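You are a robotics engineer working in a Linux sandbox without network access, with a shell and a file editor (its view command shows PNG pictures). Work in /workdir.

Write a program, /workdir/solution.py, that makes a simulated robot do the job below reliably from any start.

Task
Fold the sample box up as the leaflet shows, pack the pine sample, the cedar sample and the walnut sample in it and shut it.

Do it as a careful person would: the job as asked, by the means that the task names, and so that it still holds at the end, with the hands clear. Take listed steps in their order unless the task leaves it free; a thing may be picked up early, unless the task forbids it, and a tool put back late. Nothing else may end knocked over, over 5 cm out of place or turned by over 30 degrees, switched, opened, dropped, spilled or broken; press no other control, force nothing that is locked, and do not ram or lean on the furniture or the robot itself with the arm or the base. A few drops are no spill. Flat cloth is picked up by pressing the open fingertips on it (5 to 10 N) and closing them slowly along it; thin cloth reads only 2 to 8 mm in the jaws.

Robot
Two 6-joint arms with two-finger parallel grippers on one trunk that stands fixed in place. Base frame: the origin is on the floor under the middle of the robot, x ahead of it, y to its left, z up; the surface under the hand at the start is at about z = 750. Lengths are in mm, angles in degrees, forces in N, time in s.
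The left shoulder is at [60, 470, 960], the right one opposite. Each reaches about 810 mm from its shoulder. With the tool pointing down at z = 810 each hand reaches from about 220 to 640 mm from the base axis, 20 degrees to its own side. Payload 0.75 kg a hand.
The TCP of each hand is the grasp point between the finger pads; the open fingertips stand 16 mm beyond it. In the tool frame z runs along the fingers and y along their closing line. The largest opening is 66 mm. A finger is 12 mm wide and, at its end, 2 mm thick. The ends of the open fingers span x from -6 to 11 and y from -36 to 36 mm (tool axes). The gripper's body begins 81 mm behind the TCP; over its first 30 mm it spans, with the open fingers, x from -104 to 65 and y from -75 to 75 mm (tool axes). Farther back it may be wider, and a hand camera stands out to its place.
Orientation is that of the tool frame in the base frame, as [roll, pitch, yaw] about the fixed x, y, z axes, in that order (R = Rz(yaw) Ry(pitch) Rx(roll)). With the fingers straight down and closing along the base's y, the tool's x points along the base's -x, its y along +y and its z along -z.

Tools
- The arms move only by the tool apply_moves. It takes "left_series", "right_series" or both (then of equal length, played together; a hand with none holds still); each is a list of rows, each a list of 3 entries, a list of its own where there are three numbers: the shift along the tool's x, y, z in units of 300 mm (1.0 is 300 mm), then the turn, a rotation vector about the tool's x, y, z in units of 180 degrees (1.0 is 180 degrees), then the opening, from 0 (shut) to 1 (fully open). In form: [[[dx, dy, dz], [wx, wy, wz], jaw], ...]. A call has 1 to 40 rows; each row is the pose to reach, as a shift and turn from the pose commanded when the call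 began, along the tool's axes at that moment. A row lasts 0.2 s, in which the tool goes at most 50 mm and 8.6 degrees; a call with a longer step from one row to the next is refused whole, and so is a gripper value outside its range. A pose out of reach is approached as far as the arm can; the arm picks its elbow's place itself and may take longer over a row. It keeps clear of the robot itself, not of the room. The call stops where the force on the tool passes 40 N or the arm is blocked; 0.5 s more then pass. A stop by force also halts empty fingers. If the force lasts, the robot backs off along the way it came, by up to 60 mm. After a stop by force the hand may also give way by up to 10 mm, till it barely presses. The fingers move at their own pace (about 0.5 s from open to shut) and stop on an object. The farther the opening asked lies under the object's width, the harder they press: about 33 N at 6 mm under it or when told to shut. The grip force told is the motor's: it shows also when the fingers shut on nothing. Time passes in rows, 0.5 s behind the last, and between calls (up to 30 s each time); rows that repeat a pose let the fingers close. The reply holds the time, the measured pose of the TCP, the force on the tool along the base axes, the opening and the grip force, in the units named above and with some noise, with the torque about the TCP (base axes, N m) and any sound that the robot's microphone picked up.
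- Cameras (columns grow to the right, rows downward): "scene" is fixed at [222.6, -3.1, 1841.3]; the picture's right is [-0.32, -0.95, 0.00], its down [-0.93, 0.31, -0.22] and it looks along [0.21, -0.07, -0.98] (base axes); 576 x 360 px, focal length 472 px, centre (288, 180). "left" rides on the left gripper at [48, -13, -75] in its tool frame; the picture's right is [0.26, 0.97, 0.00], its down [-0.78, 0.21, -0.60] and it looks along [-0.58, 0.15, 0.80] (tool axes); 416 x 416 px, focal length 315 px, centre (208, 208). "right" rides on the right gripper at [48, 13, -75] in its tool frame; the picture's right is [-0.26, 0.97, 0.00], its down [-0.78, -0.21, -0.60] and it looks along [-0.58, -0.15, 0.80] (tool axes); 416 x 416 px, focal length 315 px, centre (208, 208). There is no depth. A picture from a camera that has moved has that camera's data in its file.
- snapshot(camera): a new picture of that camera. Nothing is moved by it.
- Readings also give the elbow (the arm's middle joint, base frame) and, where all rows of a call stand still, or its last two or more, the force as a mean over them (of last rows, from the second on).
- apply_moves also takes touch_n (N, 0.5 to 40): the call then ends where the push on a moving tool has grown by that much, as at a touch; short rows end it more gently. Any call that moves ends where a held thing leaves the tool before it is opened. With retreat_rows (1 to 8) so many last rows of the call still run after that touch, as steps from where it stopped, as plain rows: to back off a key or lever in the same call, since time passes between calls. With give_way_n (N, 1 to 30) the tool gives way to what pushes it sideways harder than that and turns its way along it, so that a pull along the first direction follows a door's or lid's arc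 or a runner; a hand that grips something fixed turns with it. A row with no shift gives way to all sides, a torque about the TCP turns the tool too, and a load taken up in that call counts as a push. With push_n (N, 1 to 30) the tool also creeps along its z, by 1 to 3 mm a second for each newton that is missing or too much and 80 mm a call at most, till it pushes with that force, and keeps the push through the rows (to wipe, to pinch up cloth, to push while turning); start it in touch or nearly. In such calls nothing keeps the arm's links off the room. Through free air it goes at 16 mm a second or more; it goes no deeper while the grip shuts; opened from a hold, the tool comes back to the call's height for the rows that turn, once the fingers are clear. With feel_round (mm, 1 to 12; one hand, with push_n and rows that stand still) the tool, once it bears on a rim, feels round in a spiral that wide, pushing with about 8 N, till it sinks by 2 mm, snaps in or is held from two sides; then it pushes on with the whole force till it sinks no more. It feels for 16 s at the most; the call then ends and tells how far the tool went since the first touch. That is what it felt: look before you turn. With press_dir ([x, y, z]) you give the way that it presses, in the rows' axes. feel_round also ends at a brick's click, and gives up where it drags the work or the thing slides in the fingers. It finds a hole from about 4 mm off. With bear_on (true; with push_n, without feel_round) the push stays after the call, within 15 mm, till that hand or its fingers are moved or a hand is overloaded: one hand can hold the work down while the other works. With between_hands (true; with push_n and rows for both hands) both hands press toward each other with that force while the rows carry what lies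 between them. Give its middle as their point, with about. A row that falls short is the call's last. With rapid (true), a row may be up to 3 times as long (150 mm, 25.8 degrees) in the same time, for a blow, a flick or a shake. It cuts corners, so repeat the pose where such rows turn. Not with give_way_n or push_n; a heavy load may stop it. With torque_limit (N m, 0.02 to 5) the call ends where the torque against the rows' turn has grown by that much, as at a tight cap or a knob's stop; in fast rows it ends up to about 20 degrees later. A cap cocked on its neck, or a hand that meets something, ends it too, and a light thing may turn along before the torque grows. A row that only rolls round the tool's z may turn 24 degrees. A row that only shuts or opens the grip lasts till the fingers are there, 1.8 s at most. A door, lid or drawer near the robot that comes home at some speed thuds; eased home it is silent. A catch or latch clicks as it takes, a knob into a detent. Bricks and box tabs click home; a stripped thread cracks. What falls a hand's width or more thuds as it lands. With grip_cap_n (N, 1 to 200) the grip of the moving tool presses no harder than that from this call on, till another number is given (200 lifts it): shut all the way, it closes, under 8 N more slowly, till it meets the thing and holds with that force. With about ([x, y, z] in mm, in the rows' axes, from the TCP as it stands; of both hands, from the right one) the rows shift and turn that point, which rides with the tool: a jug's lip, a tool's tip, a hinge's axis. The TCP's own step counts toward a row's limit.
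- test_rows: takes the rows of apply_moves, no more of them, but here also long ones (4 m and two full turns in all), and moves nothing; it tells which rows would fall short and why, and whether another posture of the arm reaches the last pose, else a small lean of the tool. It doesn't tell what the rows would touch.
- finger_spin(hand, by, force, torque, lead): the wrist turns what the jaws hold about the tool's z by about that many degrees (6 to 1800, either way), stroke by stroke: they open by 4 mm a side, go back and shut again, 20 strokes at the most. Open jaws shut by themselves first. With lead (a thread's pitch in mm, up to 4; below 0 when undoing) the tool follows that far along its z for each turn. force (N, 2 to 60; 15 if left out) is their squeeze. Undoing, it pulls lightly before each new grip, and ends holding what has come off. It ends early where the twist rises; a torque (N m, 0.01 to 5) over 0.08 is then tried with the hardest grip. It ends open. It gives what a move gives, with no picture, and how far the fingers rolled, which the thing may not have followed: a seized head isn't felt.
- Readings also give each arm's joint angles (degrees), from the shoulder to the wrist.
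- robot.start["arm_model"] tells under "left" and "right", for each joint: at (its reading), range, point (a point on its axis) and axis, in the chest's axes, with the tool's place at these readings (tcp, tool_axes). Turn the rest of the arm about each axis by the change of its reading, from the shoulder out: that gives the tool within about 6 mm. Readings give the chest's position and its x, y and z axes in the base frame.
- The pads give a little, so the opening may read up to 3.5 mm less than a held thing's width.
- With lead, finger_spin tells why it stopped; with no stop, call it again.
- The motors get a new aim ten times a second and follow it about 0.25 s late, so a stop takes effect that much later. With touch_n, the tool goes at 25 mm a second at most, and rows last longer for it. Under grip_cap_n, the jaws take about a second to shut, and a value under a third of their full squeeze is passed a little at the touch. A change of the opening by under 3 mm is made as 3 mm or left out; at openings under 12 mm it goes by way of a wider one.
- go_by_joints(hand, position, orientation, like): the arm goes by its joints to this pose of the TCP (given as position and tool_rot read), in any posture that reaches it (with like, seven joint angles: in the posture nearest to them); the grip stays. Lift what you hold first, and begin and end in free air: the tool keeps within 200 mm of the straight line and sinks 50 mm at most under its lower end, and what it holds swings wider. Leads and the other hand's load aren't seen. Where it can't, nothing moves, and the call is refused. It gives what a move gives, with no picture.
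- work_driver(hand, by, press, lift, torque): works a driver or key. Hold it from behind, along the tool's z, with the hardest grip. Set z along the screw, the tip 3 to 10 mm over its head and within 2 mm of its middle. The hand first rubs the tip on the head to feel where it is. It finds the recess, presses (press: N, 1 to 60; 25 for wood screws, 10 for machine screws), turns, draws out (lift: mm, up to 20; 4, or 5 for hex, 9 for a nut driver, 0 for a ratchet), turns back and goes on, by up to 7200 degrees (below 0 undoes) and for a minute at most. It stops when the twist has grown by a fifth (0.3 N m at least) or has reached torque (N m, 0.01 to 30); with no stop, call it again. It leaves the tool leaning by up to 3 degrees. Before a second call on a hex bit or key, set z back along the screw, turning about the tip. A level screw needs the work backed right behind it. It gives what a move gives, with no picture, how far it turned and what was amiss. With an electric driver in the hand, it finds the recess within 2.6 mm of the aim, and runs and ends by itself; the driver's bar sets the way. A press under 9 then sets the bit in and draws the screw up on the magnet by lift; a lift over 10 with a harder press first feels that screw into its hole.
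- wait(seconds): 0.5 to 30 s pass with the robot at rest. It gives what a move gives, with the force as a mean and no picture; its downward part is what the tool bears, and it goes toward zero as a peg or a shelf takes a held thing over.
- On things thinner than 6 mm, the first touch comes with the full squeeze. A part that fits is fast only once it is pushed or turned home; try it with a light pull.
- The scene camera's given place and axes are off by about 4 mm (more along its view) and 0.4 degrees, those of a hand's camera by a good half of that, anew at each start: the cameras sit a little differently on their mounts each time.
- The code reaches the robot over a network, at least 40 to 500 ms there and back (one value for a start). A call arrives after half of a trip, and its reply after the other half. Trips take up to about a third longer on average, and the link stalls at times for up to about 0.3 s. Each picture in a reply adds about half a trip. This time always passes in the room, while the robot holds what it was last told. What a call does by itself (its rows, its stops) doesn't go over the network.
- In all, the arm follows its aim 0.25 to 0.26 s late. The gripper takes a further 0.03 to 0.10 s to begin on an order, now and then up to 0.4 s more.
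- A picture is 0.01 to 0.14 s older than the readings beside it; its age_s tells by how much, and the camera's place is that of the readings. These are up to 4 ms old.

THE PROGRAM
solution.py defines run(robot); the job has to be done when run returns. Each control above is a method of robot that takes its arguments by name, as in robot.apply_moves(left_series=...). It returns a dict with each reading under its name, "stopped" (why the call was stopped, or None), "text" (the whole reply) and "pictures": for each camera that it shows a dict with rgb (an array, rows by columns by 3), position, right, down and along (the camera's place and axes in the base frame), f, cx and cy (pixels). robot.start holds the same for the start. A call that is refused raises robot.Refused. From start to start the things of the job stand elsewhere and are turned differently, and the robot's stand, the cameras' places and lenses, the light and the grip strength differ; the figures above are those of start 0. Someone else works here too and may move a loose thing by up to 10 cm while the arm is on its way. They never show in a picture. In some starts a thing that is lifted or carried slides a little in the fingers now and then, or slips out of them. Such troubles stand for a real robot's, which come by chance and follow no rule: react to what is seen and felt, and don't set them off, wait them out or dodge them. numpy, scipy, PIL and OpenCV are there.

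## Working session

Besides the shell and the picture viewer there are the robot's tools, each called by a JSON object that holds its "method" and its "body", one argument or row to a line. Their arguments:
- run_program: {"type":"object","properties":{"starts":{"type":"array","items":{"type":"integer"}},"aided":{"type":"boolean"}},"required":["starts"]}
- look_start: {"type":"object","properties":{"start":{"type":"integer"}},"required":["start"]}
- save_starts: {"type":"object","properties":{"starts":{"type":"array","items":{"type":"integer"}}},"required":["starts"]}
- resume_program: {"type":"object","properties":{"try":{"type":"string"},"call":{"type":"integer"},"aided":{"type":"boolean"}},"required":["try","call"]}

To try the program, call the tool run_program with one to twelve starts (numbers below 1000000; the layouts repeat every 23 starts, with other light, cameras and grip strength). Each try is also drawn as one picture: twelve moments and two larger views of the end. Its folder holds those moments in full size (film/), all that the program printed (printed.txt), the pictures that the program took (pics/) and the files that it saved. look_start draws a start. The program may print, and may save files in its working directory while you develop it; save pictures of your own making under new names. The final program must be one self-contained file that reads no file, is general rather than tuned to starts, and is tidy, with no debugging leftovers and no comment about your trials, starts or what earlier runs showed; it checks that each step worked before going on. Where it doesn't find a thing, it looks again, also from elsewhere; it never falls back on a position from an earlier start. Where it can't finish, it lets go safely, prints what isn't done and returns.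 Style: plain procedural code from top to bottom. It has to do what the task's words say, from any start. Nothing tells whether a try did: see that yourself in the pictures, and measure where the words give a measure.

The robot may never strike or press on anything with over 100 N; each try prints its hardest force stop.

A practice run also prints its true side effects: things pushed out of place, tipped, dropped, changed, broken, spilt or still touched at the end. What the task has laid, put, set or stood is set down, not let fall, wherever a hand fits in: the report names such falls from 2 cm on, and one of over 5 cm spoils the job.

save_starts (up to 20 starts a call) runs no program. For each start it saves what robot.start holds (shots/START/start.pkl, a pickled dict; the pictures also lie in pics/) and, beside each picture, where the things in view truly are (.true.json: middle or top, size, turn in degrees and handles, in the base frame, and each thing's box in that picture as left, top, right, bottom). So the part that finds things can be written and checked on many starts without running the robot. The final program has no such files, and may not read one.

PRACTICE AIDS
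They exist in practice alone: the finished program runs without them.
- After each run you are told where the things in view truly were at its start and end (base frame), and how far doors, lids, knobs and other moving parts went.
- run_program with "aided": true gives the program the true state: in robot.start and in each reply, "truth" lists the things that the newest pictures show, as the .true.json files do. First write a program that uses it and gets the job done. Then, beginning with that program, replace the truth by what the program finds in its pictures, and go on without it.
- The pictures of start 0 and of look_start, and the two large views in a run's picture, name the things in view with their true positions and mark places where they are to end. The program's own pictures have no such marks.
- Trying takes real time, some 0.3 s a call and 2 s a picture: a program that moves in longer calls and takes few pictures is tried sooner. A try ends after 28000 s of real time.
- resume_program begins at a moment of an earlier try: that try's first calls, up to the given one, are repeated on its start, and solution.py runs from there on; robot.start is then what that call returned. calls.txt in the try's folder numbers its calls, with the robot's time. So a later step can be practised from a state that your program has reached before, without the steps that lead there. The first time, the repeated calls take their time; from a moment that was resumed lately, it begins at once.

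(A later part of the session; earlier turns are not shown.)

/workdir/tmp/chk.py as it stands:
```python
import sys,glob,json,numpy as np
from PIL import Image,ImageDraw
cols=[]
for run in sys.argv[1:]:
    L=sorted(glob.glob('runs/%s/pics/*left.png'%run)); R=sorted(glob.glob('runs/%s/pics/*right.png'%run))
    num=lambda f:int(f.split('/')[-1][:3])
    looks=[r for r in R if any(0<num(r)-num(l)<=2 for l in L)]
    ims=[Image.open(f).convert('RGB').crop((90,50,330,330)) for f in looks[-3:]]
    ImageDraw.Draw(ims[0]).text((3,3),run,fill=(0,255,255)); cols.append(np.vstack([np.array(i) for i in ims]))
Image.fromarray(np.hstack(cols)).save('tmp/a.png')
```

```bash
cd /workdir && cat bak/solution117.py | sed -n 1,420p
```

```text
"""Folds the sample box, packs the three wood samples in it and shuts it."""
import itertools
import re
from types import SimpleNamespace

import cv2
import numpy as np
from scipy import ndimage
from scipy.optimize import least_squares
from scipy.spatial import cKDTree
from scipy.spatial.transform import Rotation

TABLE = 750.0
JOINTS = [0, 1, 3, 4, 5, 6]                              # the readings that belong to real joints
SPRING = np.array([82.0, 250, 220, 30, 70, 21])          # N m / rad
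LAG = np.radians([0.24, 0.72, 0.52, 0.2, 0.17, 0.35])      # by which friction keeps each joint behind
SAG = np.radians([0.0, 0.16, 0.13, 0.0, 0.0, 0.0])       # per N m of the arm's own weight
OPENING = 66.0

state = SimpleNamespace(robot=None, reply=None, box=np.array([430.0, 20.0, 0.0]), carrying=False, clicks=0,
                        fixed=[], views=[], wall_clear=False)
hands = {}


class Trouble(Exception):
    """A step did not work."""


# ---------------------------------------------------------------- geometry

def turn(axis, degrees):
    """Rotation matrix about 'x', 'y' or 'z'."""
    return Rotation.from_euler(axis, degrees, degrees=True).as_matrix()


def spin(vector):
    """Rotation matrix of a rotation vector."""
    return cv2.Rodrigues(np.asarray(vector, float))[0]


def rotvec(matrix):
    return Rotation.from_matrix(matrix).as_rotvec()


def lean(toward, tilt, heading):
    """Tool axes: fingers down, tipped toward an azimuth, with the hand camera looking along the heading."""
    return turn('z', toward) @ turn('y', -tilt) @ turn('z', heading - toward) @ np.diag([-1.0, 1, -1])


def box_frame(box=None):
    x, y, yaw = state.box if box is None else box
    return np.array([x, y, TABLE]), turn('z', yaw)


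# ---------------------------------------------------------------- arm model

def forward(hand, q):
    """TCP, tool axes, Jacobian and joint points for the joint angles q."""
    rot, shift, axes, points = np.eye(3), np.zeros(3), [], []
    for axis, point, angle in zip(hand.axes, hand.points, q - hand.zero):
        axes.append(rot @ axis)
        points.append(rot @ point + shift)
        joint = spin(axis * angle)
        shift = shift + rot @ (point - joint @ point)
        rot = rot @ joint
    axes, points, tcp = np.array(axes), np.array(points), rot @ hand.tcp + shift
    return tcp, rot @ hand.tool, np.vstack([np.cross(axes, tcp - points).T, axes.T]), points


def inverse(hand, tcp, rot, q):
    """Joint angles for a tool pose, found from q on, and what is left of the distance."""
    weight = np.array([1, 1, 1, 200, 200, 200.0])
    for _ in range(60):
        p, r, jacobian, _ = forward(hand, q)
        miss = np.r_[tcp - p, rotvec(rot @ r.T)] * weight
        if np.linalg.norm(miss) < 0.02:
            break
        jacobian = jacobian * weight[:, None]
        step = np.linalg.solve(jacobian.T @ jacobian + 4 * np.eye(6), jacobian.T @ miss)
        q = q + step * min(1, 0.3 / np.abs(step).max())
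    return q, np.linalg.norm(miss)


def own_weight(hand, q):
    """Torque of the arm's weight at each joint, in N m."""
    tcp, rot, jacobian, p = forward(hand, q)
    torque = np.zeros(6)
    for centre, mass, last in ((0.4 * p[1] + 0.6 * p[2], 0.8, 1), (0.6 * p[2] + 0.4 * p[4], 0.35, 2),
                               (0.15 * p[2] + 0.85 * p[4], 0.4, 3), (tcp - 125 * rot[:, 2], 0.8, 5)):
        moments = np.cross(centre - p[:last + 1], [0, 0, -9.81e-3 * mass])
        torque[:last + 1] += (moments * jacobian[3:, :last + 1].T).sum(1)
    return torque


def make_hand(name, start):
    model, chest = start['arm_model'][name], np.array([0, 0, 960.0])
    axes = np.array(model['axis'])[JOINTS]
    u, _, v = np.linalg.svd(np.array(model['tool_axes']).T)
    return SimpleNamespace(
        name=name, sign=1 if name == 'left' else -1, zero=np.radians(model['at'])[JOINTS],
        axes=axes / np.linalg.norm(axes, axis=1)[:, None], points=np.array(model['point'])[JOINTS] + chest,
        tcp=np.array(model['tcp']) + chest, tool=u @ v, limits=np.radians(model['range'])[JOINTS],
        offset=np.zeros(6), mount=np.zeros(6), bias=np.zeros(6), drag=np.zeros(6), order=None, aim=None,
        in_step=False)


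def read_pose(hand):
    rot = Rotation.from_euler('xyz', state.reply[hand.name + '_tool_rot'], degrees=True).as_matrix()
    return np.array(state.reply[hand.name + '_position'], float), rot


def read_joints(hand):
    return inverse(hand, *read_pose(hand), np.radians(state.reply[hand.name + '_joint angles'])[JOINTS])[0]


def fingertip(jaw, finger):
    """The end of a finger in tool axes; finger is -1 or 1, or 0 for the point between the two."""
    return np.array([2.8, finger * jaw * OPENING / 2, 16.0])


def tip_now(hand, finger=0):
    """Where a fingertip truly is, in the box's frame."""
    tcp, rot, _, _ = forward(hand, read_joints(hand) + hand.offset)
    origin, axes = box_frame()
    return (tcp + rot @ fingertip(state.reply[hand.name + '_width'] / OPENING, finger) - origin) @ axes


# ---------------------------------------------------------------- motion

def call(control, **arguments):
    """Calls one of the robot's controls, keeps its readings and counts the clicks that were heard."""
    try:
        reply = getattr(state.robot, control)(**arguments)
    except state.robot.Refused as refusal:
        raise Trouble('%s was refused: %s' % (control, refusal))
    state.clicks += reply['text'].count('click')
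    if control != 'snapshot':
        state.reply = reply
    return reply


def room_aim(tip, rot, jaw=0.0, finger=0, push=(0, 0, 0), shut=False):
    """A place for a fingertip, with the force that it is to exert there, in the robot's base frame.

    With shut, the jaws are told to close fully, and jaw is the opening at which the work will stop them.
    """
    return SimpleNamespace(tip=np.array(tip, float), rot=rot, jaw=jaw, finger=finger, push=np.array(push, float),
                           shut=shut)


def aim(tip, rot, jaw=0.0, finger=0, push=(0, 0, 0), shut=False, box=None):
    """The same, given in the box's frame."""
    origin, axes = box_frame(box)
    return room_aim(origin + axes @ tip, axes @ rot, jaw, finger, axes @ push, shut)


def in_reach(hand, goal):
    """The same aim, with the hand leant toward its shoulder as far as the arm's length asks for."""
    rot = goal.rot
    for _ in range(60):
        wrist = goal.tip - rot @ (fingertip(goal.jaw, goal.finger) + [0, 0, 200]) - hand.points[1]
        if np.linalg.norm(wrist) < min(596, 591 + wrist[2] / 4):
            break
        rot = spin(np.cross(rot[:, 2], wrist) / 60000) @ rot
    return room_aim(goal.tip, rot, goal.jaw, goal.finger, goal.push, goal.shut)


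def tip_of(goal, finger):
    return goal.tip + goal.rot @ (fingertip(goal.jaw, finger) - fingertip(goal.jaw, goal.finger))


def between(a, b, share):
    start = tip_of(a, b.finger)
    return room_aim(start + (b.tip - start) * share, a.rot @ spin(rotvec(a.rot.T @ b.rot) * share),
                    a.jaw + (b.jaw - a.jaw) * share, b.finger, a.push + (b.push - a.push) * share, b.shut)


def joints_for(hand, goal, q):
    """The joint readings at which the hand truly is at the goal."""
    q, miss = inverse(hand, goal.tip - goal.rot @ fingertip(goal.jaw, goal.finger), goal.rot, q + hand.offset)
    if miss > 1:
        raise Trouble('a pose is out of the %s arm\'s reach' % hand.name)
    return q - hand.offset


def order_for(hand, goal, q):
    """The pose to command so that the soft arm, against its weight and friction, rests at q and pushes as asked."""
    jacobian = forward(hand, q)[2]
    lever = goal.rot @ fingertip(goal.jaw, goal.finger)
    torque = (jacobian[:3].T @ goal.push + jacobian[3:].T @ np.cross(lever, goal.push)) / 1000
    return forward(hand, q + torque / SPRING - SAG * own_weight(hand, q) + LAG * hand.drag + hand.bias)[:2]


def adopt_aim(hand):
    """Takes the measured pose as the aim from which the next move begins."""
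    tcp, rot, _, _ = forward(hand, read_joints(hand) + hand.offset)
    old = hand.aim or room_aim(tcp, rot, 1.0)
    hand.aim = room_aim(tcp + rot @ fingertip(old.jaw, 0), rot, old.jaw, 0, old.push, old.shut)


def holding_order(hand):
    """The commanded pose after a stop: the one that just bears the arm's weight where it is."""
    q = read_joints(hand)
    return forward(hand, q - SAG * own_weight(hand, q))[:2]


def adopt_pose(hand):
    adopt_aim(hand)
    hand.order, hand.aim.push, hand.in_step = holding_order(hand), np.zeros(3), False


def move(step=30.0, swing=6.5, rest=0, left=None, right=None, **options):
    """Takes one or both hands through their aims, by at most step mm and swing degrees a row."""
    paths = {name: [in_reach(hands[name], goal) for goal in (path if isinstance(path, list) else [path])]
             for name, path in (('left', left), ('right', right)) if path is not None}
    goals = {name: [hands[name].aim] for name in paths}
    for i in range(max(len(path) for path in paths.values())):
        legs = {name: (goals[name][-1], path[min(i, len(path) - 1)]) for name, path in paths.items()}
        count = max(max(np.linalg.norm(b.tip - tip_of(a, b.finger)) / step, np.linalg.norm(b.push - a.push) / 6,
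                        np.degrees(np.linalg.norm(rotvec(a.rot.T @ b.rot))) / swing, 1) for a, b in legs.values())
        count = int(np.ceil(count - 1e-6))
        for name, (a, b) in legs.items():
            goals[name] += [between(a, b, k / count) for k in range(1, count + 1)]
    rows = {}
    for name in paths:
        hand, q = hands[name], read_joints(hands[name])
        rows[name] = []
        for goal in goals[name][1:] + goals[name][-1:] * rest:
            q, before = joints_for(hand, goal, q), q
            hand.drag = np.clip(hand.drag + (q - before) / np.radians(0.15), -1, 1)
            hand.bias *= np.exp(-np.abs(q - before) / np.radians(12))
            rows[name].append((order_for(hand, goal, q), goal))
    send(rows, **options)


def send(rows, **options):
    """Plays rows of (commanded pose, aim), 40 to a call. Card that slides out between the fingers doesn't end them."""
    while any(rows.values()):
        series = {}
        for name, part in rows.items():
            p0, r0 = hands[name].order
            series[name + '_series'] = [[list((p - p0) @ r0 / 300), list(rotvec(r0.T @ r) / np.pi),
                                         0.0 if goal.shut else float(goal.jaw)] for (p, r), goal in part[:40]]
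        call('apply_moves', **series, **options, **({'rapid': True} if too_long(series) else {}))
        for name, part in rows.items():
            hands[name].order, hands[name].aim = part[:40][-1]
        stop, played = state.reply['stopped'], 40
        if stop and 'left the tool' in stop and not state.carrying:
            count = max(len(part) for part in rows.values())
            played = min(int(re.search(r'row (\d+)', state.reply['text']).group(1)), count - 1)
            for name, hand in hands.items():
                rows.setdefault(name, [(hand.order, hand.aim)] * count)
                hand.order, hand.in_step = holding_order(hand), False
        elif stop:
            for hand in hands.values():
                adopt_pose(hand)
            raise Trouble('a move was stopped: %s' % stop)
        for name in rows:
            if name + ' hand out of reach' in state.reply['text']:
                adopt_pose(hands[name])
                raise Trouble('the %s hand fell short of a pose' % name)
        rows = {name: part[played:] for name, part in rows.items()}


def too_long(series):
    for rows in series.values():
        shifts = np.diff([[0, 0, 0]] + [row[0] for row in rows], axis=0) * 300
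        turns = Rotation.from_rotvec(np.array([[0, 0, 0]] + [row[1] for row in rows]) * np.pi)
        swings = np.degrees((turns[:-1].inv() * turns[1:]).magnitude())
        if np.linalg.norm(shifts, axis=1).max() > 49 or swings.max() > 8.5:
            return True
    return False


def settle(*names, within=1.5, tries=4):
    """In free air, corrects the hands until their fingertips are where they were aimed."""
    for _ in range(tries):
        todo = {}
        for name in names:
            hand, q = hands[name], read_joints(hands[name])
            miss = joints_for(hand, hand.aim, q) - q
            if np.linalg.norm(forward(hand, q)[2][:3] @ miss) > within:
                hand.bias += miss * np.where(miss * hand.drag > 0, 0.9, 0.3)
                todo[name] = hand.aim
        if not todo:
            break
        move(**todo)


def posture(hand, goal):
    """The joint readings for a goal with the elbow up and the wrist unwound."""
    facing = np.arctan2(hand.sign * 470 - goal.tip[1], goal.tip[0] - 60) * hand.sign
    heading = np.arctan2(-goal.rot[1, 0], -goal.rot[0, 0])
    roll = (heading * hand.sign + facing + np.pi) % (2 * np.pi) - np.pi
    return joints_for(hand, goal, np.array([facing, 0.4, 1.5, 0, 1.2, roll]))


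def travel(name, goal):
    """Goes by the joints, through free air; this also tells the program which pose is commanded."""
    hand = hands[name]
    q = posture(hand, goal)
    hand.drag, hand.bias = np.sign(q - read_joints(hand)), np.zeros(6)
    tcp, rot = order_for(hand, goal, q)
    call('go_by_joints', hand=name, position=list(tcp), like=list(np.degrees(np.insert(q, 2, 0))),
         orientation=list(Rotation.from_matrix(rot).as_euler('xyz', degrees=True)))
    hand.order, hand.aim, hand.in_step = (tcp, rot), goal, True


def unwind(name):
    """In free air, rolls a hand back by a quarter turn if its wrist is wound far."""
    hand, q = hands[name], read_joints(hands[name])
    if abs(q[5]) > np.radians(100):
        q[5] -= np.sign(q[5]) * np.pi / 2
        move(**{name: room_aim(hand.aim.tip + [0, 0, 50], forward(hand, q + hand.offset)[1], hand.aim.jaw)}, swing=8)


# ---------------------------------------------------------------- the box

# panel: (the panel that it hangs on, the direction in which it lies when flat, how far out its crease runs)
PANELS = {
    'far side': ('floor', 0, 86.5), 'near side': ('floor', 180, 86.5),
    'far front ear': ('far side', -90, 88), 'near front ear': ('near side', -90, 88),
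    'far back ear': ('far side', 90, 88), 'near back ear': ('near side', 90, 88),
    'front wall': ('floor', -90, 91.5), 'wall top': ('front wall', -90, 142.6), 'inner wall': ('wall top', -90, 149.5),
    'back wall': ('floor', 90, 91.5), 'lid': ('back wall', 90, 142.6), 'flap': ('lid', 90, 316),
    'far wing': ('lid', 0, 81.6), 'near wing': ('lid', 180, 81.6)}
SIDES = {1: 'far', -1: 'near'}
ENDS = {1: 'back', -1: 'front'}

# how far each panel is folded, in degrees; the narrow wall top is taken to be folded as far as the inner wall
folds = {panel: 0.0 for panel in PANELS if panel != 'wall top'}


def ray(angle):
    """Unit vectors along and across a direction in a plane."""
    along = np.array([np.cos(np.radians(angle)), np.sin(np.radians(angle))])
    return along, np.array([-along[1], along[0]])


def all_frames(angles):
    """For each panel, the shift and turn that take its points from the flat blank to their place in the box's frame."""
    frames = {'floor': (np.zeros(3), np.eye(3))}
    for panel, (parent, outward, distance) in PANELS.items():
        out, axis = ray(outward)
        angle = np.radians(angles.get(panel, angles['inner wall']))
        hinge, fold = np.array([*out * distance, 1.5]), spin(np.array([*-axis, 0]) * angle)
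        origin, axes = frames[parent]
        frames[panel] = origin + axes @ (hinge - fold @ hinge), axes @ fold
    return frames


def panel_frame(panel, angles):
    return all_frames(angles)[panel]


def on_panel(panel, point, angle=None):
    """Where a point of the flat blank is; angle, a number for this panel or a dict for several, overrides the folds."""
    changes = angle if isinstance(angle, dict) else {} if angle is None else {panel: angle}
    origin, axes = panel_frame(panel, {**folds, **changes})
    return origin + np.asarray(point, float) @ axes.T

# ---------------------------------------------------------------- pictures of the flat blank

def mirrored(lines):
    return lines + [((-b[0], b[1]), (-a[0], a[1])) for a, b in lines]


def along_lines(lines):
    """Points along lines on the blank's upper face, with the normal to the right of each line."""
    points, normals = [], []
    for a, b in np.array(lines, float):
        length = np.linalg.norm(b - a)
        way = (b - a) / length
        for distance in np.linspace(2, length - 2, max(2, int(length / 3))):
            points.append([*(a + way * distance), 3.0])
            normals.append([way[1], -way[0], 0.0])
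    return np.array(points), np.array(normals)


HALF_OUTLINE = [(0, -198), (81, -198), (83, -149), (88, -147), (126, -147), (135.5, -127), (137.3, -89), (137.3, 89),
                (135.5, 127), (126, 147), (84, 147), (100, 159), (125.2, 195), (125.2, 292), (83, 309), (77, 317),
                (66, 358.5), (0, 358.5)]
OUTLINE = np.array(HALF_OUTLINE + [(-x, y) for x, y in HALF_OUTLINE[::-1]])
RIMS = along_lines(mirrored([
    ((0, -198), (29, -198)), ((33, -201), (64, -201)), ((80.8, -198), (82.8, -150)), ((91, -147), (125, -147)),
    ((125.7, -146.4), (136, -126.3)), ((135.5, -126), (135.5, -91)), ((137.3, -88), (137.3, 88)),
    ((135.5, 91), (135.5, 126)), ((136, 126.3), (125.7, 146.4)), ((125, 146.8), (100, 146.8)),
    ((125.1, 195), (125.1, 292)), ((125.5, 292), (83, 309)), ((76.9, 316.7), (65.9, 358.7)),
    ((66, 358.5), (0, 358.5))]))
CREASES = along_lines([((-80, y), (80, y)) for y in (91.6, 142.7, 315.7)] + [((-25, -91.8), (25, -91.8))] + mirrored([
    ((86.4, -85), (86.4, 85)), ((81.8, 150), (81.8, 305)), ((92, 88), (132, 88)), ((92, -87.5), (132, -87.5)),
    ((33, -84.7), (64, -84.7)), ((88.5, -140), (88.5, -95)), ((88.3, 95), (88.3, 140))]))


def take_view(name):
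    """A hand camera's picture, as lightness and redness, with what is needed to tell where it was taken from."""
    hand = hands[name]
    picture = call('snapshot', camera=name)['pictures'][name]
    smooth = ndimage.gaussian_filter(picture['rgb'].astype(float), (0.8, 0.8, 0)) + 4
    light = np.log(smooth.sum(2))
    u, _, v = np.linalg.svd(np.array([picture['right'], picture['down'], picture['along']]).T)
    tcp, rot = read_pose(hand)
    return SimpleNamespace(
        hand=hand, q=read_joints(hand), width=state.reply[name + '_width'],
        place=(np.array(picture['position']) - tcp) @ rot, axes=rot.T @ u @ v,
        f=picture['f'], centre=np.array([picture['cx'], picture['cy']]) - 0.5, rgb=smooth, light=light,
        red=np.log(smooth[..., 0] / smooth[..., 2]), clear=(light > np.percentile(light, 75) - 0.75).astype(float))


def camera_of(view, box=None, offset=None, mount=None):
    """The camera's place and axes in the box's frame."""
    offset = view.hand.offset if offset is None else offset
    mount = view.hand.mount if mount is None else mount
    tcp, rot, _, _ = forward(view.hand, view.q + offset)
    origin, axes = box_frame(box)
    return (tcp + rot @ (view.place + mount[:3]) - origin) @ axes, axes.T @ rot @ spin(mount[3:]) @ view.axes


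def project(view, camera, points):
    local = (points - camera[0]) @ camera[1]
```

```bash
cd /workdir && cp bak/solution117.py solution.py && cat src/40_fold.py && cat src/70_run.py && cat body.py && cat mk.py
```

```text
# ---------------------------------------------------------------- folding

def raised(goal, height):
    """The same aim higher up, without its push."""
    return room_aim(goal.tip + [0, 0, height], goal.rot, goal.jaw, goal.finger, shut=goal.shut)


def pause(seconds):
    call('wait', seconds=seconds)


def hold_down(name, spot, force=14, swing=0):
    """Presses the box's floor to the table with a hand's shut fingers; swing turns the hand out of the other's way."""
    rot = lean(-90, 24, swing - 90) if name == 'left' else lean(82, 35, swing + 82)
    goal = aim((*spot, 5), rot, push=(0, 0, -6))
    move(**{name: raised(goal, 95)})
    move(**{name: [raised(goal, 10), goal]}, step=20)
    bear(name, (0, 0, -force))


def bear(name, push):
    """Makes a hand that is in touch with the box push with this force from where it is."""
    hand = hands[name]
    hand.drag[:] = 0
    adopt_aim(hand)
    move(**{name: room_aim(hand.aim.tip, hand.aim.rot, hand.aim.jaw, 0, box_frame()[1] @ push, hand.aim.shut)})


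def let_off(name, height=90):
    """Takes the push off a hand and lifts it straight up from where it is."""
    hand = hands[name]
    adopt_aim(hand)
    move(**{name: [raised(hand.aim, 1), raised(hand.aim, 12), raised(hand.aim, height)]})


def rim_aim(name, crease, outward, rot):
    """For a panel that lies flat: makes aims for the outer finger by its distance out from the crease and height."""
    axes = turn('z', outward)
    finger = 1 if rot[:, 1] @ axes[:, 0] > 0 else -1
    corner = 4.7 * abs(rot[2, 0])

    def at(out, z, push=(0, 0), jaw=1.0):
        return aim([*crease, 0] + axes @ [out, 0, z + corner], rot, jaw, finger, axes @ [push[0], 0, push[1]])

    def where():
        out, _, z = (tip_now(hands[name], finger) - [*crease, 0]) @ axes
        return np.array([out, z - corner])
    return at, where


def prise(name, at, where, length, push, lift, top):
    """Lifts a panel that lies flat by the friction on its edge, so that it stays a little off the table."""
    def on_edge(angle):
        along, across = ray(angle)
        return at(*(along * length - across * 2), -push * along + across * lift * min(1, angle / 33))

    move(**{name: at(length + 8, 85)})
    move(**{name: [at(length + 8, 10), at(length + 8, 0, (0, -4))]}, step=20)
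    move(**{name: [at(length, 0, (-4, -4)), at(length, 0, (-push, -3))]}, step=4, rest=1)
    move(**{name: [on_edge(angle) for angle in np.linspace(5, top, 9)]}, rest=15)
    log('rim', where(), np.hypot(*where()))
    move(**{name: [at(*(ray(top * 0.7)[0] * length), (-4, 0)), at(length + 3, 20), at(length + 9, 12)]}, step=8)


def fold_side(side):
    """Raises the far (1) or near (-1) side and folds it over so far that it springs back to upright."""
    line, tilt = (5, 31) if side == 1 else (-25, 12)
    crease, outward = (86.5 * side, line), 90 - 90 * side
    at, where = rim_aim('left', crease, outward, turn('y', 13 * side) @ lean(-90, tilt, -90))
    over = rim_aim('left', crease, outward, turn('y', 10 * side) @ lean(-90, 33, -90))[0]

    def behind(angle):
        along, across = ray(angle)
        place = [0, 1.5] - across * 1.5 + (along * 51 - ray(76)[0] * 10 if angle < 76 else along * 41)
        push = ray(max(150, 90 + angle))[0] * np.interp(angle, [125, 150], [3, 10])
        return (at if angle < 85 else over)(*place, push, np.interp(angle, [50, 110], [1, 0.55]))

    move(left=aim((140 * side, 130, 110), lean(-90, tilt - 5, -90), 1))
    hold_down('right', (-40 if side == 1 else 46, line), swing=20 if side == 1 else 0)
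    bear('right', (5 * side, 0, -21))
    if folds[SIDES[side] + ' side'] < 14:
        prise('left', at, where, 51, 13, 7, 38)
    else:
        move(left=[at(59, 90), at(59, 12)], step=20)
    move(left=[at(59, 0, (0, -2)), at(49, 0, (-3, -1))], step=6)
    angle = 158
    move(left=[behind(a) for a in np.linspace(16, angle, 18)])
    for _ in range(4):
        out, z = where()
        reached = np.degrees(np.arctan2(z - 1.5, out) + 1.5 / np.hypot(out, z))
        log('angle', angle, reached)
        if reached > 154.5 + 1.5 * side:
            break
        angle += min(158 + 1.5 * side - reached, 8)
        move(left=behind(angle))
    pause(7)
    move(left=[over(-20, 38, jaw=0.55), over(-5, 44, jaw=0.55), over(12, 46, jaw=0.55), at(14, 90, jaw=0.55)], step=12)
    let_off('right')


def side_grip(name, side, jaw=None, z=22, roll=1):
    """A hand's aim for holding a side upright from above. At the near side it is rolled round, to leave room."""
    toward = -90 * hands[name].sign
    tilt = {('left', 1): 30, ('left', -1): 19, ('right', 1): 35, ('right', -1): 22}[name, side]
    rot = turn('y', 1 if side == 1 else -4) @ lean(toward, tilt, toward * side * roll)
    out = 25 * np.cos(np.radians(folds[SIDES[side] + ' side'])) if jaw else 2
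    y = 46 if name == 'left' else -76 if folds[SIDES[side] + ' front ear'] < 30 else -46
    return aim((side * (86.5 + out), y, z), rot, jaw or 0.045, shut=not jaw)


def take_side(name, side):
    """Takes hold of a side and presses the box down by it."""
    if side == -1:
        move(**{name: side_grip(name, side, 0.65, 150, 0)}, swing=8)
    move(**{name: side_grip(name, side, 0.65, 95)}, swing=8)
    move(**{name: side_grip(name, side, 0.65)}, step=20)
    settle(name)
    move(**{name: side_grip(name, side)}, rest=2)
    check_grip(name)
    bear(name, (0, 0, -14))


def check_grip(name):
    if not 0.7 < state.reply[name + '_width'] < 14:
        raise Trouble('the %s hand missed the card' % name)


def leave_side(name, side):
    bear(name, (0, 0, 0))
    move(**{name: side_grip(name, side, 0.5)}, rest=2)
    move(**{name: side_grip(name, side, 0.5, 95)}, step=20)


def fold_ear(side, end):
    """Holds a side upright, and pushes its back (1) or front (-1) ear in so far that it springs back to square."""
    name, holder = ('left', 'right')[::end]
    wall, ear = SIDES[side] + ' side', '%s %s ear' % (SIDES[side], ENDS[end])
    tilt = {(1, 1): 22, (-1, 1): 7, (1, -1): 32, (-1, -1): 16}[side, end]
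    rot = lean(-90 * end, tilt, -90 * end)
    outer = 1 if rot[0, 1] * side > 0 else -1

    def behind(angle, gap):
        rolled = turn('y', side * np.interp(angle, [50, 120], [14, -5])) @ rot
        place = on_panel(ear, (np.interp(angle, [45, 110], [99, 116]) * side, 127 * end, -gap), angle)
        return aim(place, rolled, np.interp(angle, [100, 135], [0.8, 0]), outer)

    take_side(holder, side)
    folds[wall] = 86
    move(**{name: raised(behind(folds[ear], 14), 70)})
    move(**{name: behind(folds[ear], 14)}, step=20)
    move(**{name: [behind(a, np.interp(a, [0, 90], [0, 5])) for a in np.linspace(folds[ear], 158, 15)]})
    pause(7)
    away = [aim(on_panel(ear, (116 * side, 127 * end, -gap), angle), rot) for angle, gap in ((110, 6), (75, 10))]
    move(**{name: [behind(140, 5), *away, raised(away[-1], 60)]}, step=15)
    leave_side(holder, side)


def astride(inside, outside, push=(0, 0)):
    """The right hand's aim with one fingertip inside the front wall and one outside, each given as (y, z)."""
    span = np.subtract(inside, outside)
    tilt = np.degrees(np.arctan2(span[1], span[0]))
    rot = turn('x', tilt) @ lean(0, np.interp(tilt, [0, 20], [13, 0]), 0)
    return aim((0, *inside), rot, min(1, np.hypot(*span) / OPENING), 1, (0, *push))


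def raise_front():
    """Takes the inner wall by its faces, and lifts the front wall by it."""
    at, where = rim_aim('right', (0, -146), -90, lean(90, 16, 0))
    hold_down('left', (0, 68))
    bear('left', (0, -4, -20))
    prise('right', at, where, 52, 10, 5, 60)

    def under(wall, bend, jaw, lift=0, shut=False):
        place = on_panel('inner wall', (0, -165, 0), {'front wall': wall, 'inner wall': bend / 2})
        push = lift * np.array([0, *ray(90 - wall)[0]])
        return aim(place, lean(90, max(15, 90 - wall - bend), 0), jaw, -1, push, shut)

    rot = lean(90, 35, 0)
    move(right=[aim((0, -210, 7), rot, 0.7, -1), aim((0, -170, 8), rot, 0.7, -1), under(0, 55, 0.7)], step=10)
    move(right=under(0, 55, 0.3))
    move(right=under(0, 55, 0.045, shut=True), rest=2)
    check_grip('right')
    move(right=[under(a, min(55, 75 - a), 0.045, 4, True) for a in range(5, 46, 5)])
    move(right=under(45, 30, 0.6, 2), rest=1)
    move(right=[under(a, 30, 1, 2) for a in (55, 65, 75)] + [under(86, 30, 1, 1), under(88, 55, 1, 1)], step=8)
    pause(5)
    move(right=[under(70, 40, 1)] + [aim((0, -135, z), lean(90, 15, 0), 1, -1) for z in (75, 125)], step=15)
    let_off('left')


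def roll_front():
    """Rolls the inner wall over the ears and draws it in against them."""
    rot = lean(90, 25, 0)
    if folds['inner wall'] < 35:
        move(right=[aim((0, y, z), rot, 1, 1) for y, z in ((-172, 125), (-172, 70))])
        move(right=[aim((0, y, z), rot, 1, 1, (0, 1, -1))
                    for y, z in ((-138, 62), (-118, 69), (-100, 74), (-86, 75), (-74, 72))], step=8)
        move(right=[aim((0, y, z), rot, 1, 1, (0, 0, -3)) for y, z in ((-67, 64), (-63, 54))], step=6)
        move(right=astride((-61, 44), (-104, 24), (0, -4)), step=6)
    else:
        move(right=[astride((-130, 150), (-175, 102)), astride((-112, 95), (-157, 47))])
        move(right=[astride((-88, 76), (-131, 26)), astride((-54, 74), (-97, 24), (2, 0)),
                    astride((-50, 58), (-96, 22), (2, -2)), astride((-57, 42), (-96, 21), (0, -3))], step=8)
    move(right=[astride((-63, 33), (-97, 22), (-1, -5)), astride((-70, 24), (-96, 21), (-1, -5)),
                astride((-75, 13), (-96, 14), (0, -4))], step=4, rest=1)
    move(right=astride((-80, 11), (-95, 13)), step=3, rest=1)


def lock_front():
    """Rolls the front wall over, draws the tabs into their slots with a light pinch, and presses them home."""
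    def pinch(z, force=0):
        return aim((0, -88, z), lean(0, 13, 0), 0.14, 0, (0, 0, -force), True)

    hold_down('left', (0, 74), 20)
    roll_front()
    for grip in (12, 15, 18):
        move(right=astride((-80, 21), (-95, 22)), step=5, grip_cap_n=200)
        settle('right', within=3, tries=2)
        move(right=pinch(21), rest=2)
        move(right=pinch(21), rest=5, grip_cap_n=grip)
        move(right=[pinch(19, grip), pinch(11, grip * 1.3)], step=1.5, rest=4)
        log('clicks', state.clicks)
        if state.clicks > 1:
            break
        move(right=astride((-80, 11), (-95, 12)), rest=2)
    let_off('left', 75)
    move(right=astride((-74, 14), (-102, 14)), rest=2, grip_cap_n=200)
    move(right=[astride((-60, 40), (-112, 34)), astride((-60, 100), (-120, 80))], step=15)
    press_home(-84, 21)


def press_home(y, force):
    """Presses on the box's top near its front: on the rolled wall, or on the lid behind it."""
    top = aim((0, y, 54), lean(0, 15, 90), push=(0, 0, -4))
    move(right=[raised(top, 60), raised(top, 12)], swing=8)
    settle('right')
    move(right=top, step=4)
    bear('right', (0, 0, -force))
    pause(7)
    let_off('right', 50)


# ---------------------------------------------------------------- the job

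def back_off():
    """Lets go, draws the fingers back along their length and lifts them."""
    state.carrying = False
    low = [name for name, hand in hands.items() if tip_now(hand)[2] < 200]
    for name in low * 3:
        if name in low:
            hand = hands[name]
            adopt_aim(hand)
            tip, rot, jaw = hand.aim.tip, hand.aim.rot, min(1, state.reply[name + '_width'] / OPENING + 0.2)
            back = [room_aim(tip - rot[:, 2] * 45 + [0, 0, up], rot, jaw) for up in (0, 70)]
            try:
                move(**{name: room_aim(tip, rot, jaw)}, rest=2, grip_cap_n=200)
                move(**{name: back}, step=12)
                low.remove(name)
            except Trouble as trouble:
                print('backing off: %s' % trouble)


def work(what, done, step, place, *guesses, tries=5):
    """Does a step, and looks at what came of it, until it is done."""
    for _ in range(tries):
        if done():
            return
        state.step = what  # dev
        try:
            if place is not None:
                place_box(place)
            step()
        except Trouble as trouble:
            print('%s: %s' % (what, trouble))
            back_off()
        look(*guesses)
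    if not done():
        raise Trouble('%s did not work' % what)


def set_up():
    for name in hands:
        travel(name, aside(name))
    for _ in range(3):
        find_blank()
        if calibrate():
            look()
            return
        for hand in hands.values():
            hand.offset, hand.mount = np.zeros(6), np.zeros(6)
            adopt_aim(hand)
    raise Trouble('the pictures of the flat box did not agree')


def fold_tray():
    for side, name in SIDES.items():
        wall, ears = name + ' side', ['%s %s ear' % (name, end) for end in ENDS.values()]
        work('raising the ' + wall, lambda: folds[wall] > 79, lambda: fold_side(side), TRAY_PLACE,
             spread({wall: range(0, 131, 3)}), *[spread({ear: range(-60, 16, 3)}) for ear in ears])
    for end in ENDS:
        for side in (-1, 1):
            wall, ear = SIDES[side] + ' side', '%s %s ear' % (SIDES[side], ENDS[end])
            work('folding the ' + ear, lambda: folds[ear] > 76, lambda: fold_ear(side, end), TRAY_PLACE,
                 spread({wall: range(45, 111, 3)}), spread({ear: range(-60, 161, 3)}))
    work('raising the front wall', lambda: folds['front wall'] > 33, raise_front, TRAY_PLACE,
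         spread({'front wall': range(0, 91, 5), 'inner wall': range(0, 46, 5)}))
    state.clicks = 0
    work('locking the front wall', is_locked, lock_front, TRAY_PLACE,
         spread({'front wall': range(30, 96, 5), 'inner wall': range(15, 91, 5)}))
    state.fixed = ['far side', 'near side', 'far front ear', 'near front ear', 'front wall', 'inner wall']
    folds.update(dict.fromkeys(state.fixed, 90.0))


def is_locked():
    """The front wall is locked when both tabs have clicked, or when it stays rolled in without a hand."""
    return state.clicks > 1 or min(folds['front wall'], folds['inner wall']) > 85


def fold_lid():
    wall = {'back wall': range(0, 65, 3)}
    work('raising the lid', lambda: folds['back wall'] > 25, raise_lid, TRAY_PLACE,
         spread({**wall, 'lid': range(0, 37, 4)}))
    state.fixed.append('lid')
    for side, name in SIDES.items():
        wing = name + ' wing'
        work('folding the ' + wing, lambda: folds[wing] > 82, lambda: fold_wing(side), WING_PLACES[side],
             spread({**wall, wing: (0, 88), 'flap': (-20, 0)}), spread({wing: range(-8, 121, 4)}),
             spread({'flap': range(-32, 33, 4)}))
    work('folding the flap', lambda: folds['flap'] > 42, fold_flap, PACK_PLACE,
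         spread({**wall, 'flap': (-20, 0, 30, 58)}), spread({'flap': range(-32, 101, 4)}))


def is_packed(wood):
    """Whether a sample lies in its part of the box, clear of where the wings and the flap come down."""
    piece = find_sample(wood)
    if piece.perch is not None:
        return False
    middle, reach = in_box_frame(piece)
    log('packed', wood, middle, reach, piece.scale)
    return abs(middle[0] - 1.2 * SLOTS[wood]) < 16 and np.all(np.abs(middle - [0, 6]) + reach < [79, 80])


def pack_samples():
    """Packs one sample after another, and then makes sure that all three still lie in their places."""
    for wood, slot in [*SLOTS.items()] * 2:
        work('packing the %s sample' % wood, lambda: is_packed(wood), lambda: pack(find_sample(wood), slot), PACK_PLACE,
             tries=9)


def is_level():
    """Whether the lid lies level, judged by the slope at which its print looks the same to both hands' cameras."""
    face = np.stack([*np.meshgrid(np.arange(-76.0, 77), np.arange(150.0, 310)), np.zeros((160, 153))], -1)
    slopes, matches = np.arange(-10, 30, 0.5), []
    for slope in slopes:
        points, prints = on_panel('lid', face, {'back wall': 88, 'lid': 92 - slope}), []
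        for view in state.views:
            light = np.float32(sample(view.light, project(view, camera_of(view), points)))
            prints.append(cv2.GaussianBlur(light, (0, 0), 1) - cv2.GaussianBlur(light, (0, 0), 5))
        matches.append(cv2.matchTemplate(prints[0], prints[1][:, 5:-5], cv2.TM_CCORR_NORMED).max())
    log('level', max(matches), slopes[np.argmax(matches)])
    return max(matches) > 0.6 and slopes[np.argmax(matches)] < 3


def shut_box():
    state.fixed = [panel for panel in folds if panel not in ('back wall', 'lid')]
    lid = spread({'back wall': range(4, 96, 6), 'lid': range(8, 96, 6), 'flap': (0, 60, 86)})
    work('shutting the lid', lambda: folds['back wall'] + folds['lid'] > 162 and folds['flap'] > 35, shut_lid,
         PACK_PLACE, lid, tries=6)
    work('pressing the lid home', is_level, lambda: press_home(-72, 12), None, lid)


def run(robot):
    state.robot, state.reply = robot, robot.start
    for name in ('left', 'right'):
        hands[name] = make_hand(name, robot.start)
        adopt_pose(hands[name])
    stages = [('finding the blank', set_up), ('folding the tray', fold_tray), ('folding the lid', fold_lid),
              ('packing the samples', pack_samples), ('shutting the box', shut_box)]
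    for index, (_, stage) in enumerate(stages):
        try:
            stage()
        except Trouble as trouble:
            back_off()
            print('Stopped, as %s. Not done: %s.' % (trouble, ', '.join(what for what, _ in stages[index:])))
            return
    print('The box is folded, packed and shut.')
def job():
    state.verbose=False
    for m in hands: adopt_pose(hands[m]); travel(m,view_poses(0)[m])
    M=move; state.clicks=0; n=[0]
    def show(tag):
        T=things(state.robot.snapshot(camera='scene'))
        if not all(k in T for k in('front wall','wall top','inner wall','sample box')): T.update(things(state.robot.snapshot(camera='left')))
        a={k:T.get(k,{}).get('now',np.nan) for k in('front wall','wall top','inner wall')}; b=T.get('sample box')
        F=lambda n:(np.array(state.reply[n+'_force'])@box_frame()[1]).round().astype(int)
        print(state.calls,'r',tip_now(hands['right']).round(),F('right'),'w%.1f/%.0f'%(state.reply['right_width'],state.reply['right_finger_force']),'l',F('left'),*a.values(),'tab',on_panel('inner wall',(0,-201,1.5),a)[1:] if np.isfinite(list(a.values())).all() else '','box',np.array([*b['centre'][:2],b['yaw']])-state.box if b else '','c',state.clicks)
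    def spy(**k):
        who=sys._getframe(1).f_code.co_name
        M(**k)
        n[0]+=1
        if who in('roll_front','lock_front') and k.get('grip_cap_n')!=200 and n[0]>5 and k.get('rest') not in(2,5): show(who)
    globals().update(move=spy)
    
    lock_front(); show('end')
import sys,glob,pickle
s=''.join(open(f).read() for f in sorted(glob.glob('src/[0-9]*.py')))+open('src/dev.py').read()
saved=None
if len(sys.argv)>1:
    st,h=pickle.load(open(sys.argv[1],'rb'))
    if len(sys.argv)<3: st['views']=[]
    saved=pickle.dumps((st,h))
s+='SAVED=%r\n'%saved+open('body.py').read()
open('solution.py','w').write(s);compile(s,'solution.py','exec')
```

```bash
cd /workdir && python3 tmp/chk.py 120_start544 120_start545 120_start546 120_start547 120_start548 120_start549; ls runs | tail -30
```

```text
118_start528
118_start529
118_start530
118_start531
119_start532
119_start533
119_start534
119_start535
119_start536
119_start537
119_start538
119_start539
119_start540
119_start541
119_start542
119_start543
120_start544
120_start545
120_start546
120_start547
120_start548
120_start549
120_start550
120_start551
120_start552
120_start553
120_start554
120_start555
122_start549
123_start549
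```

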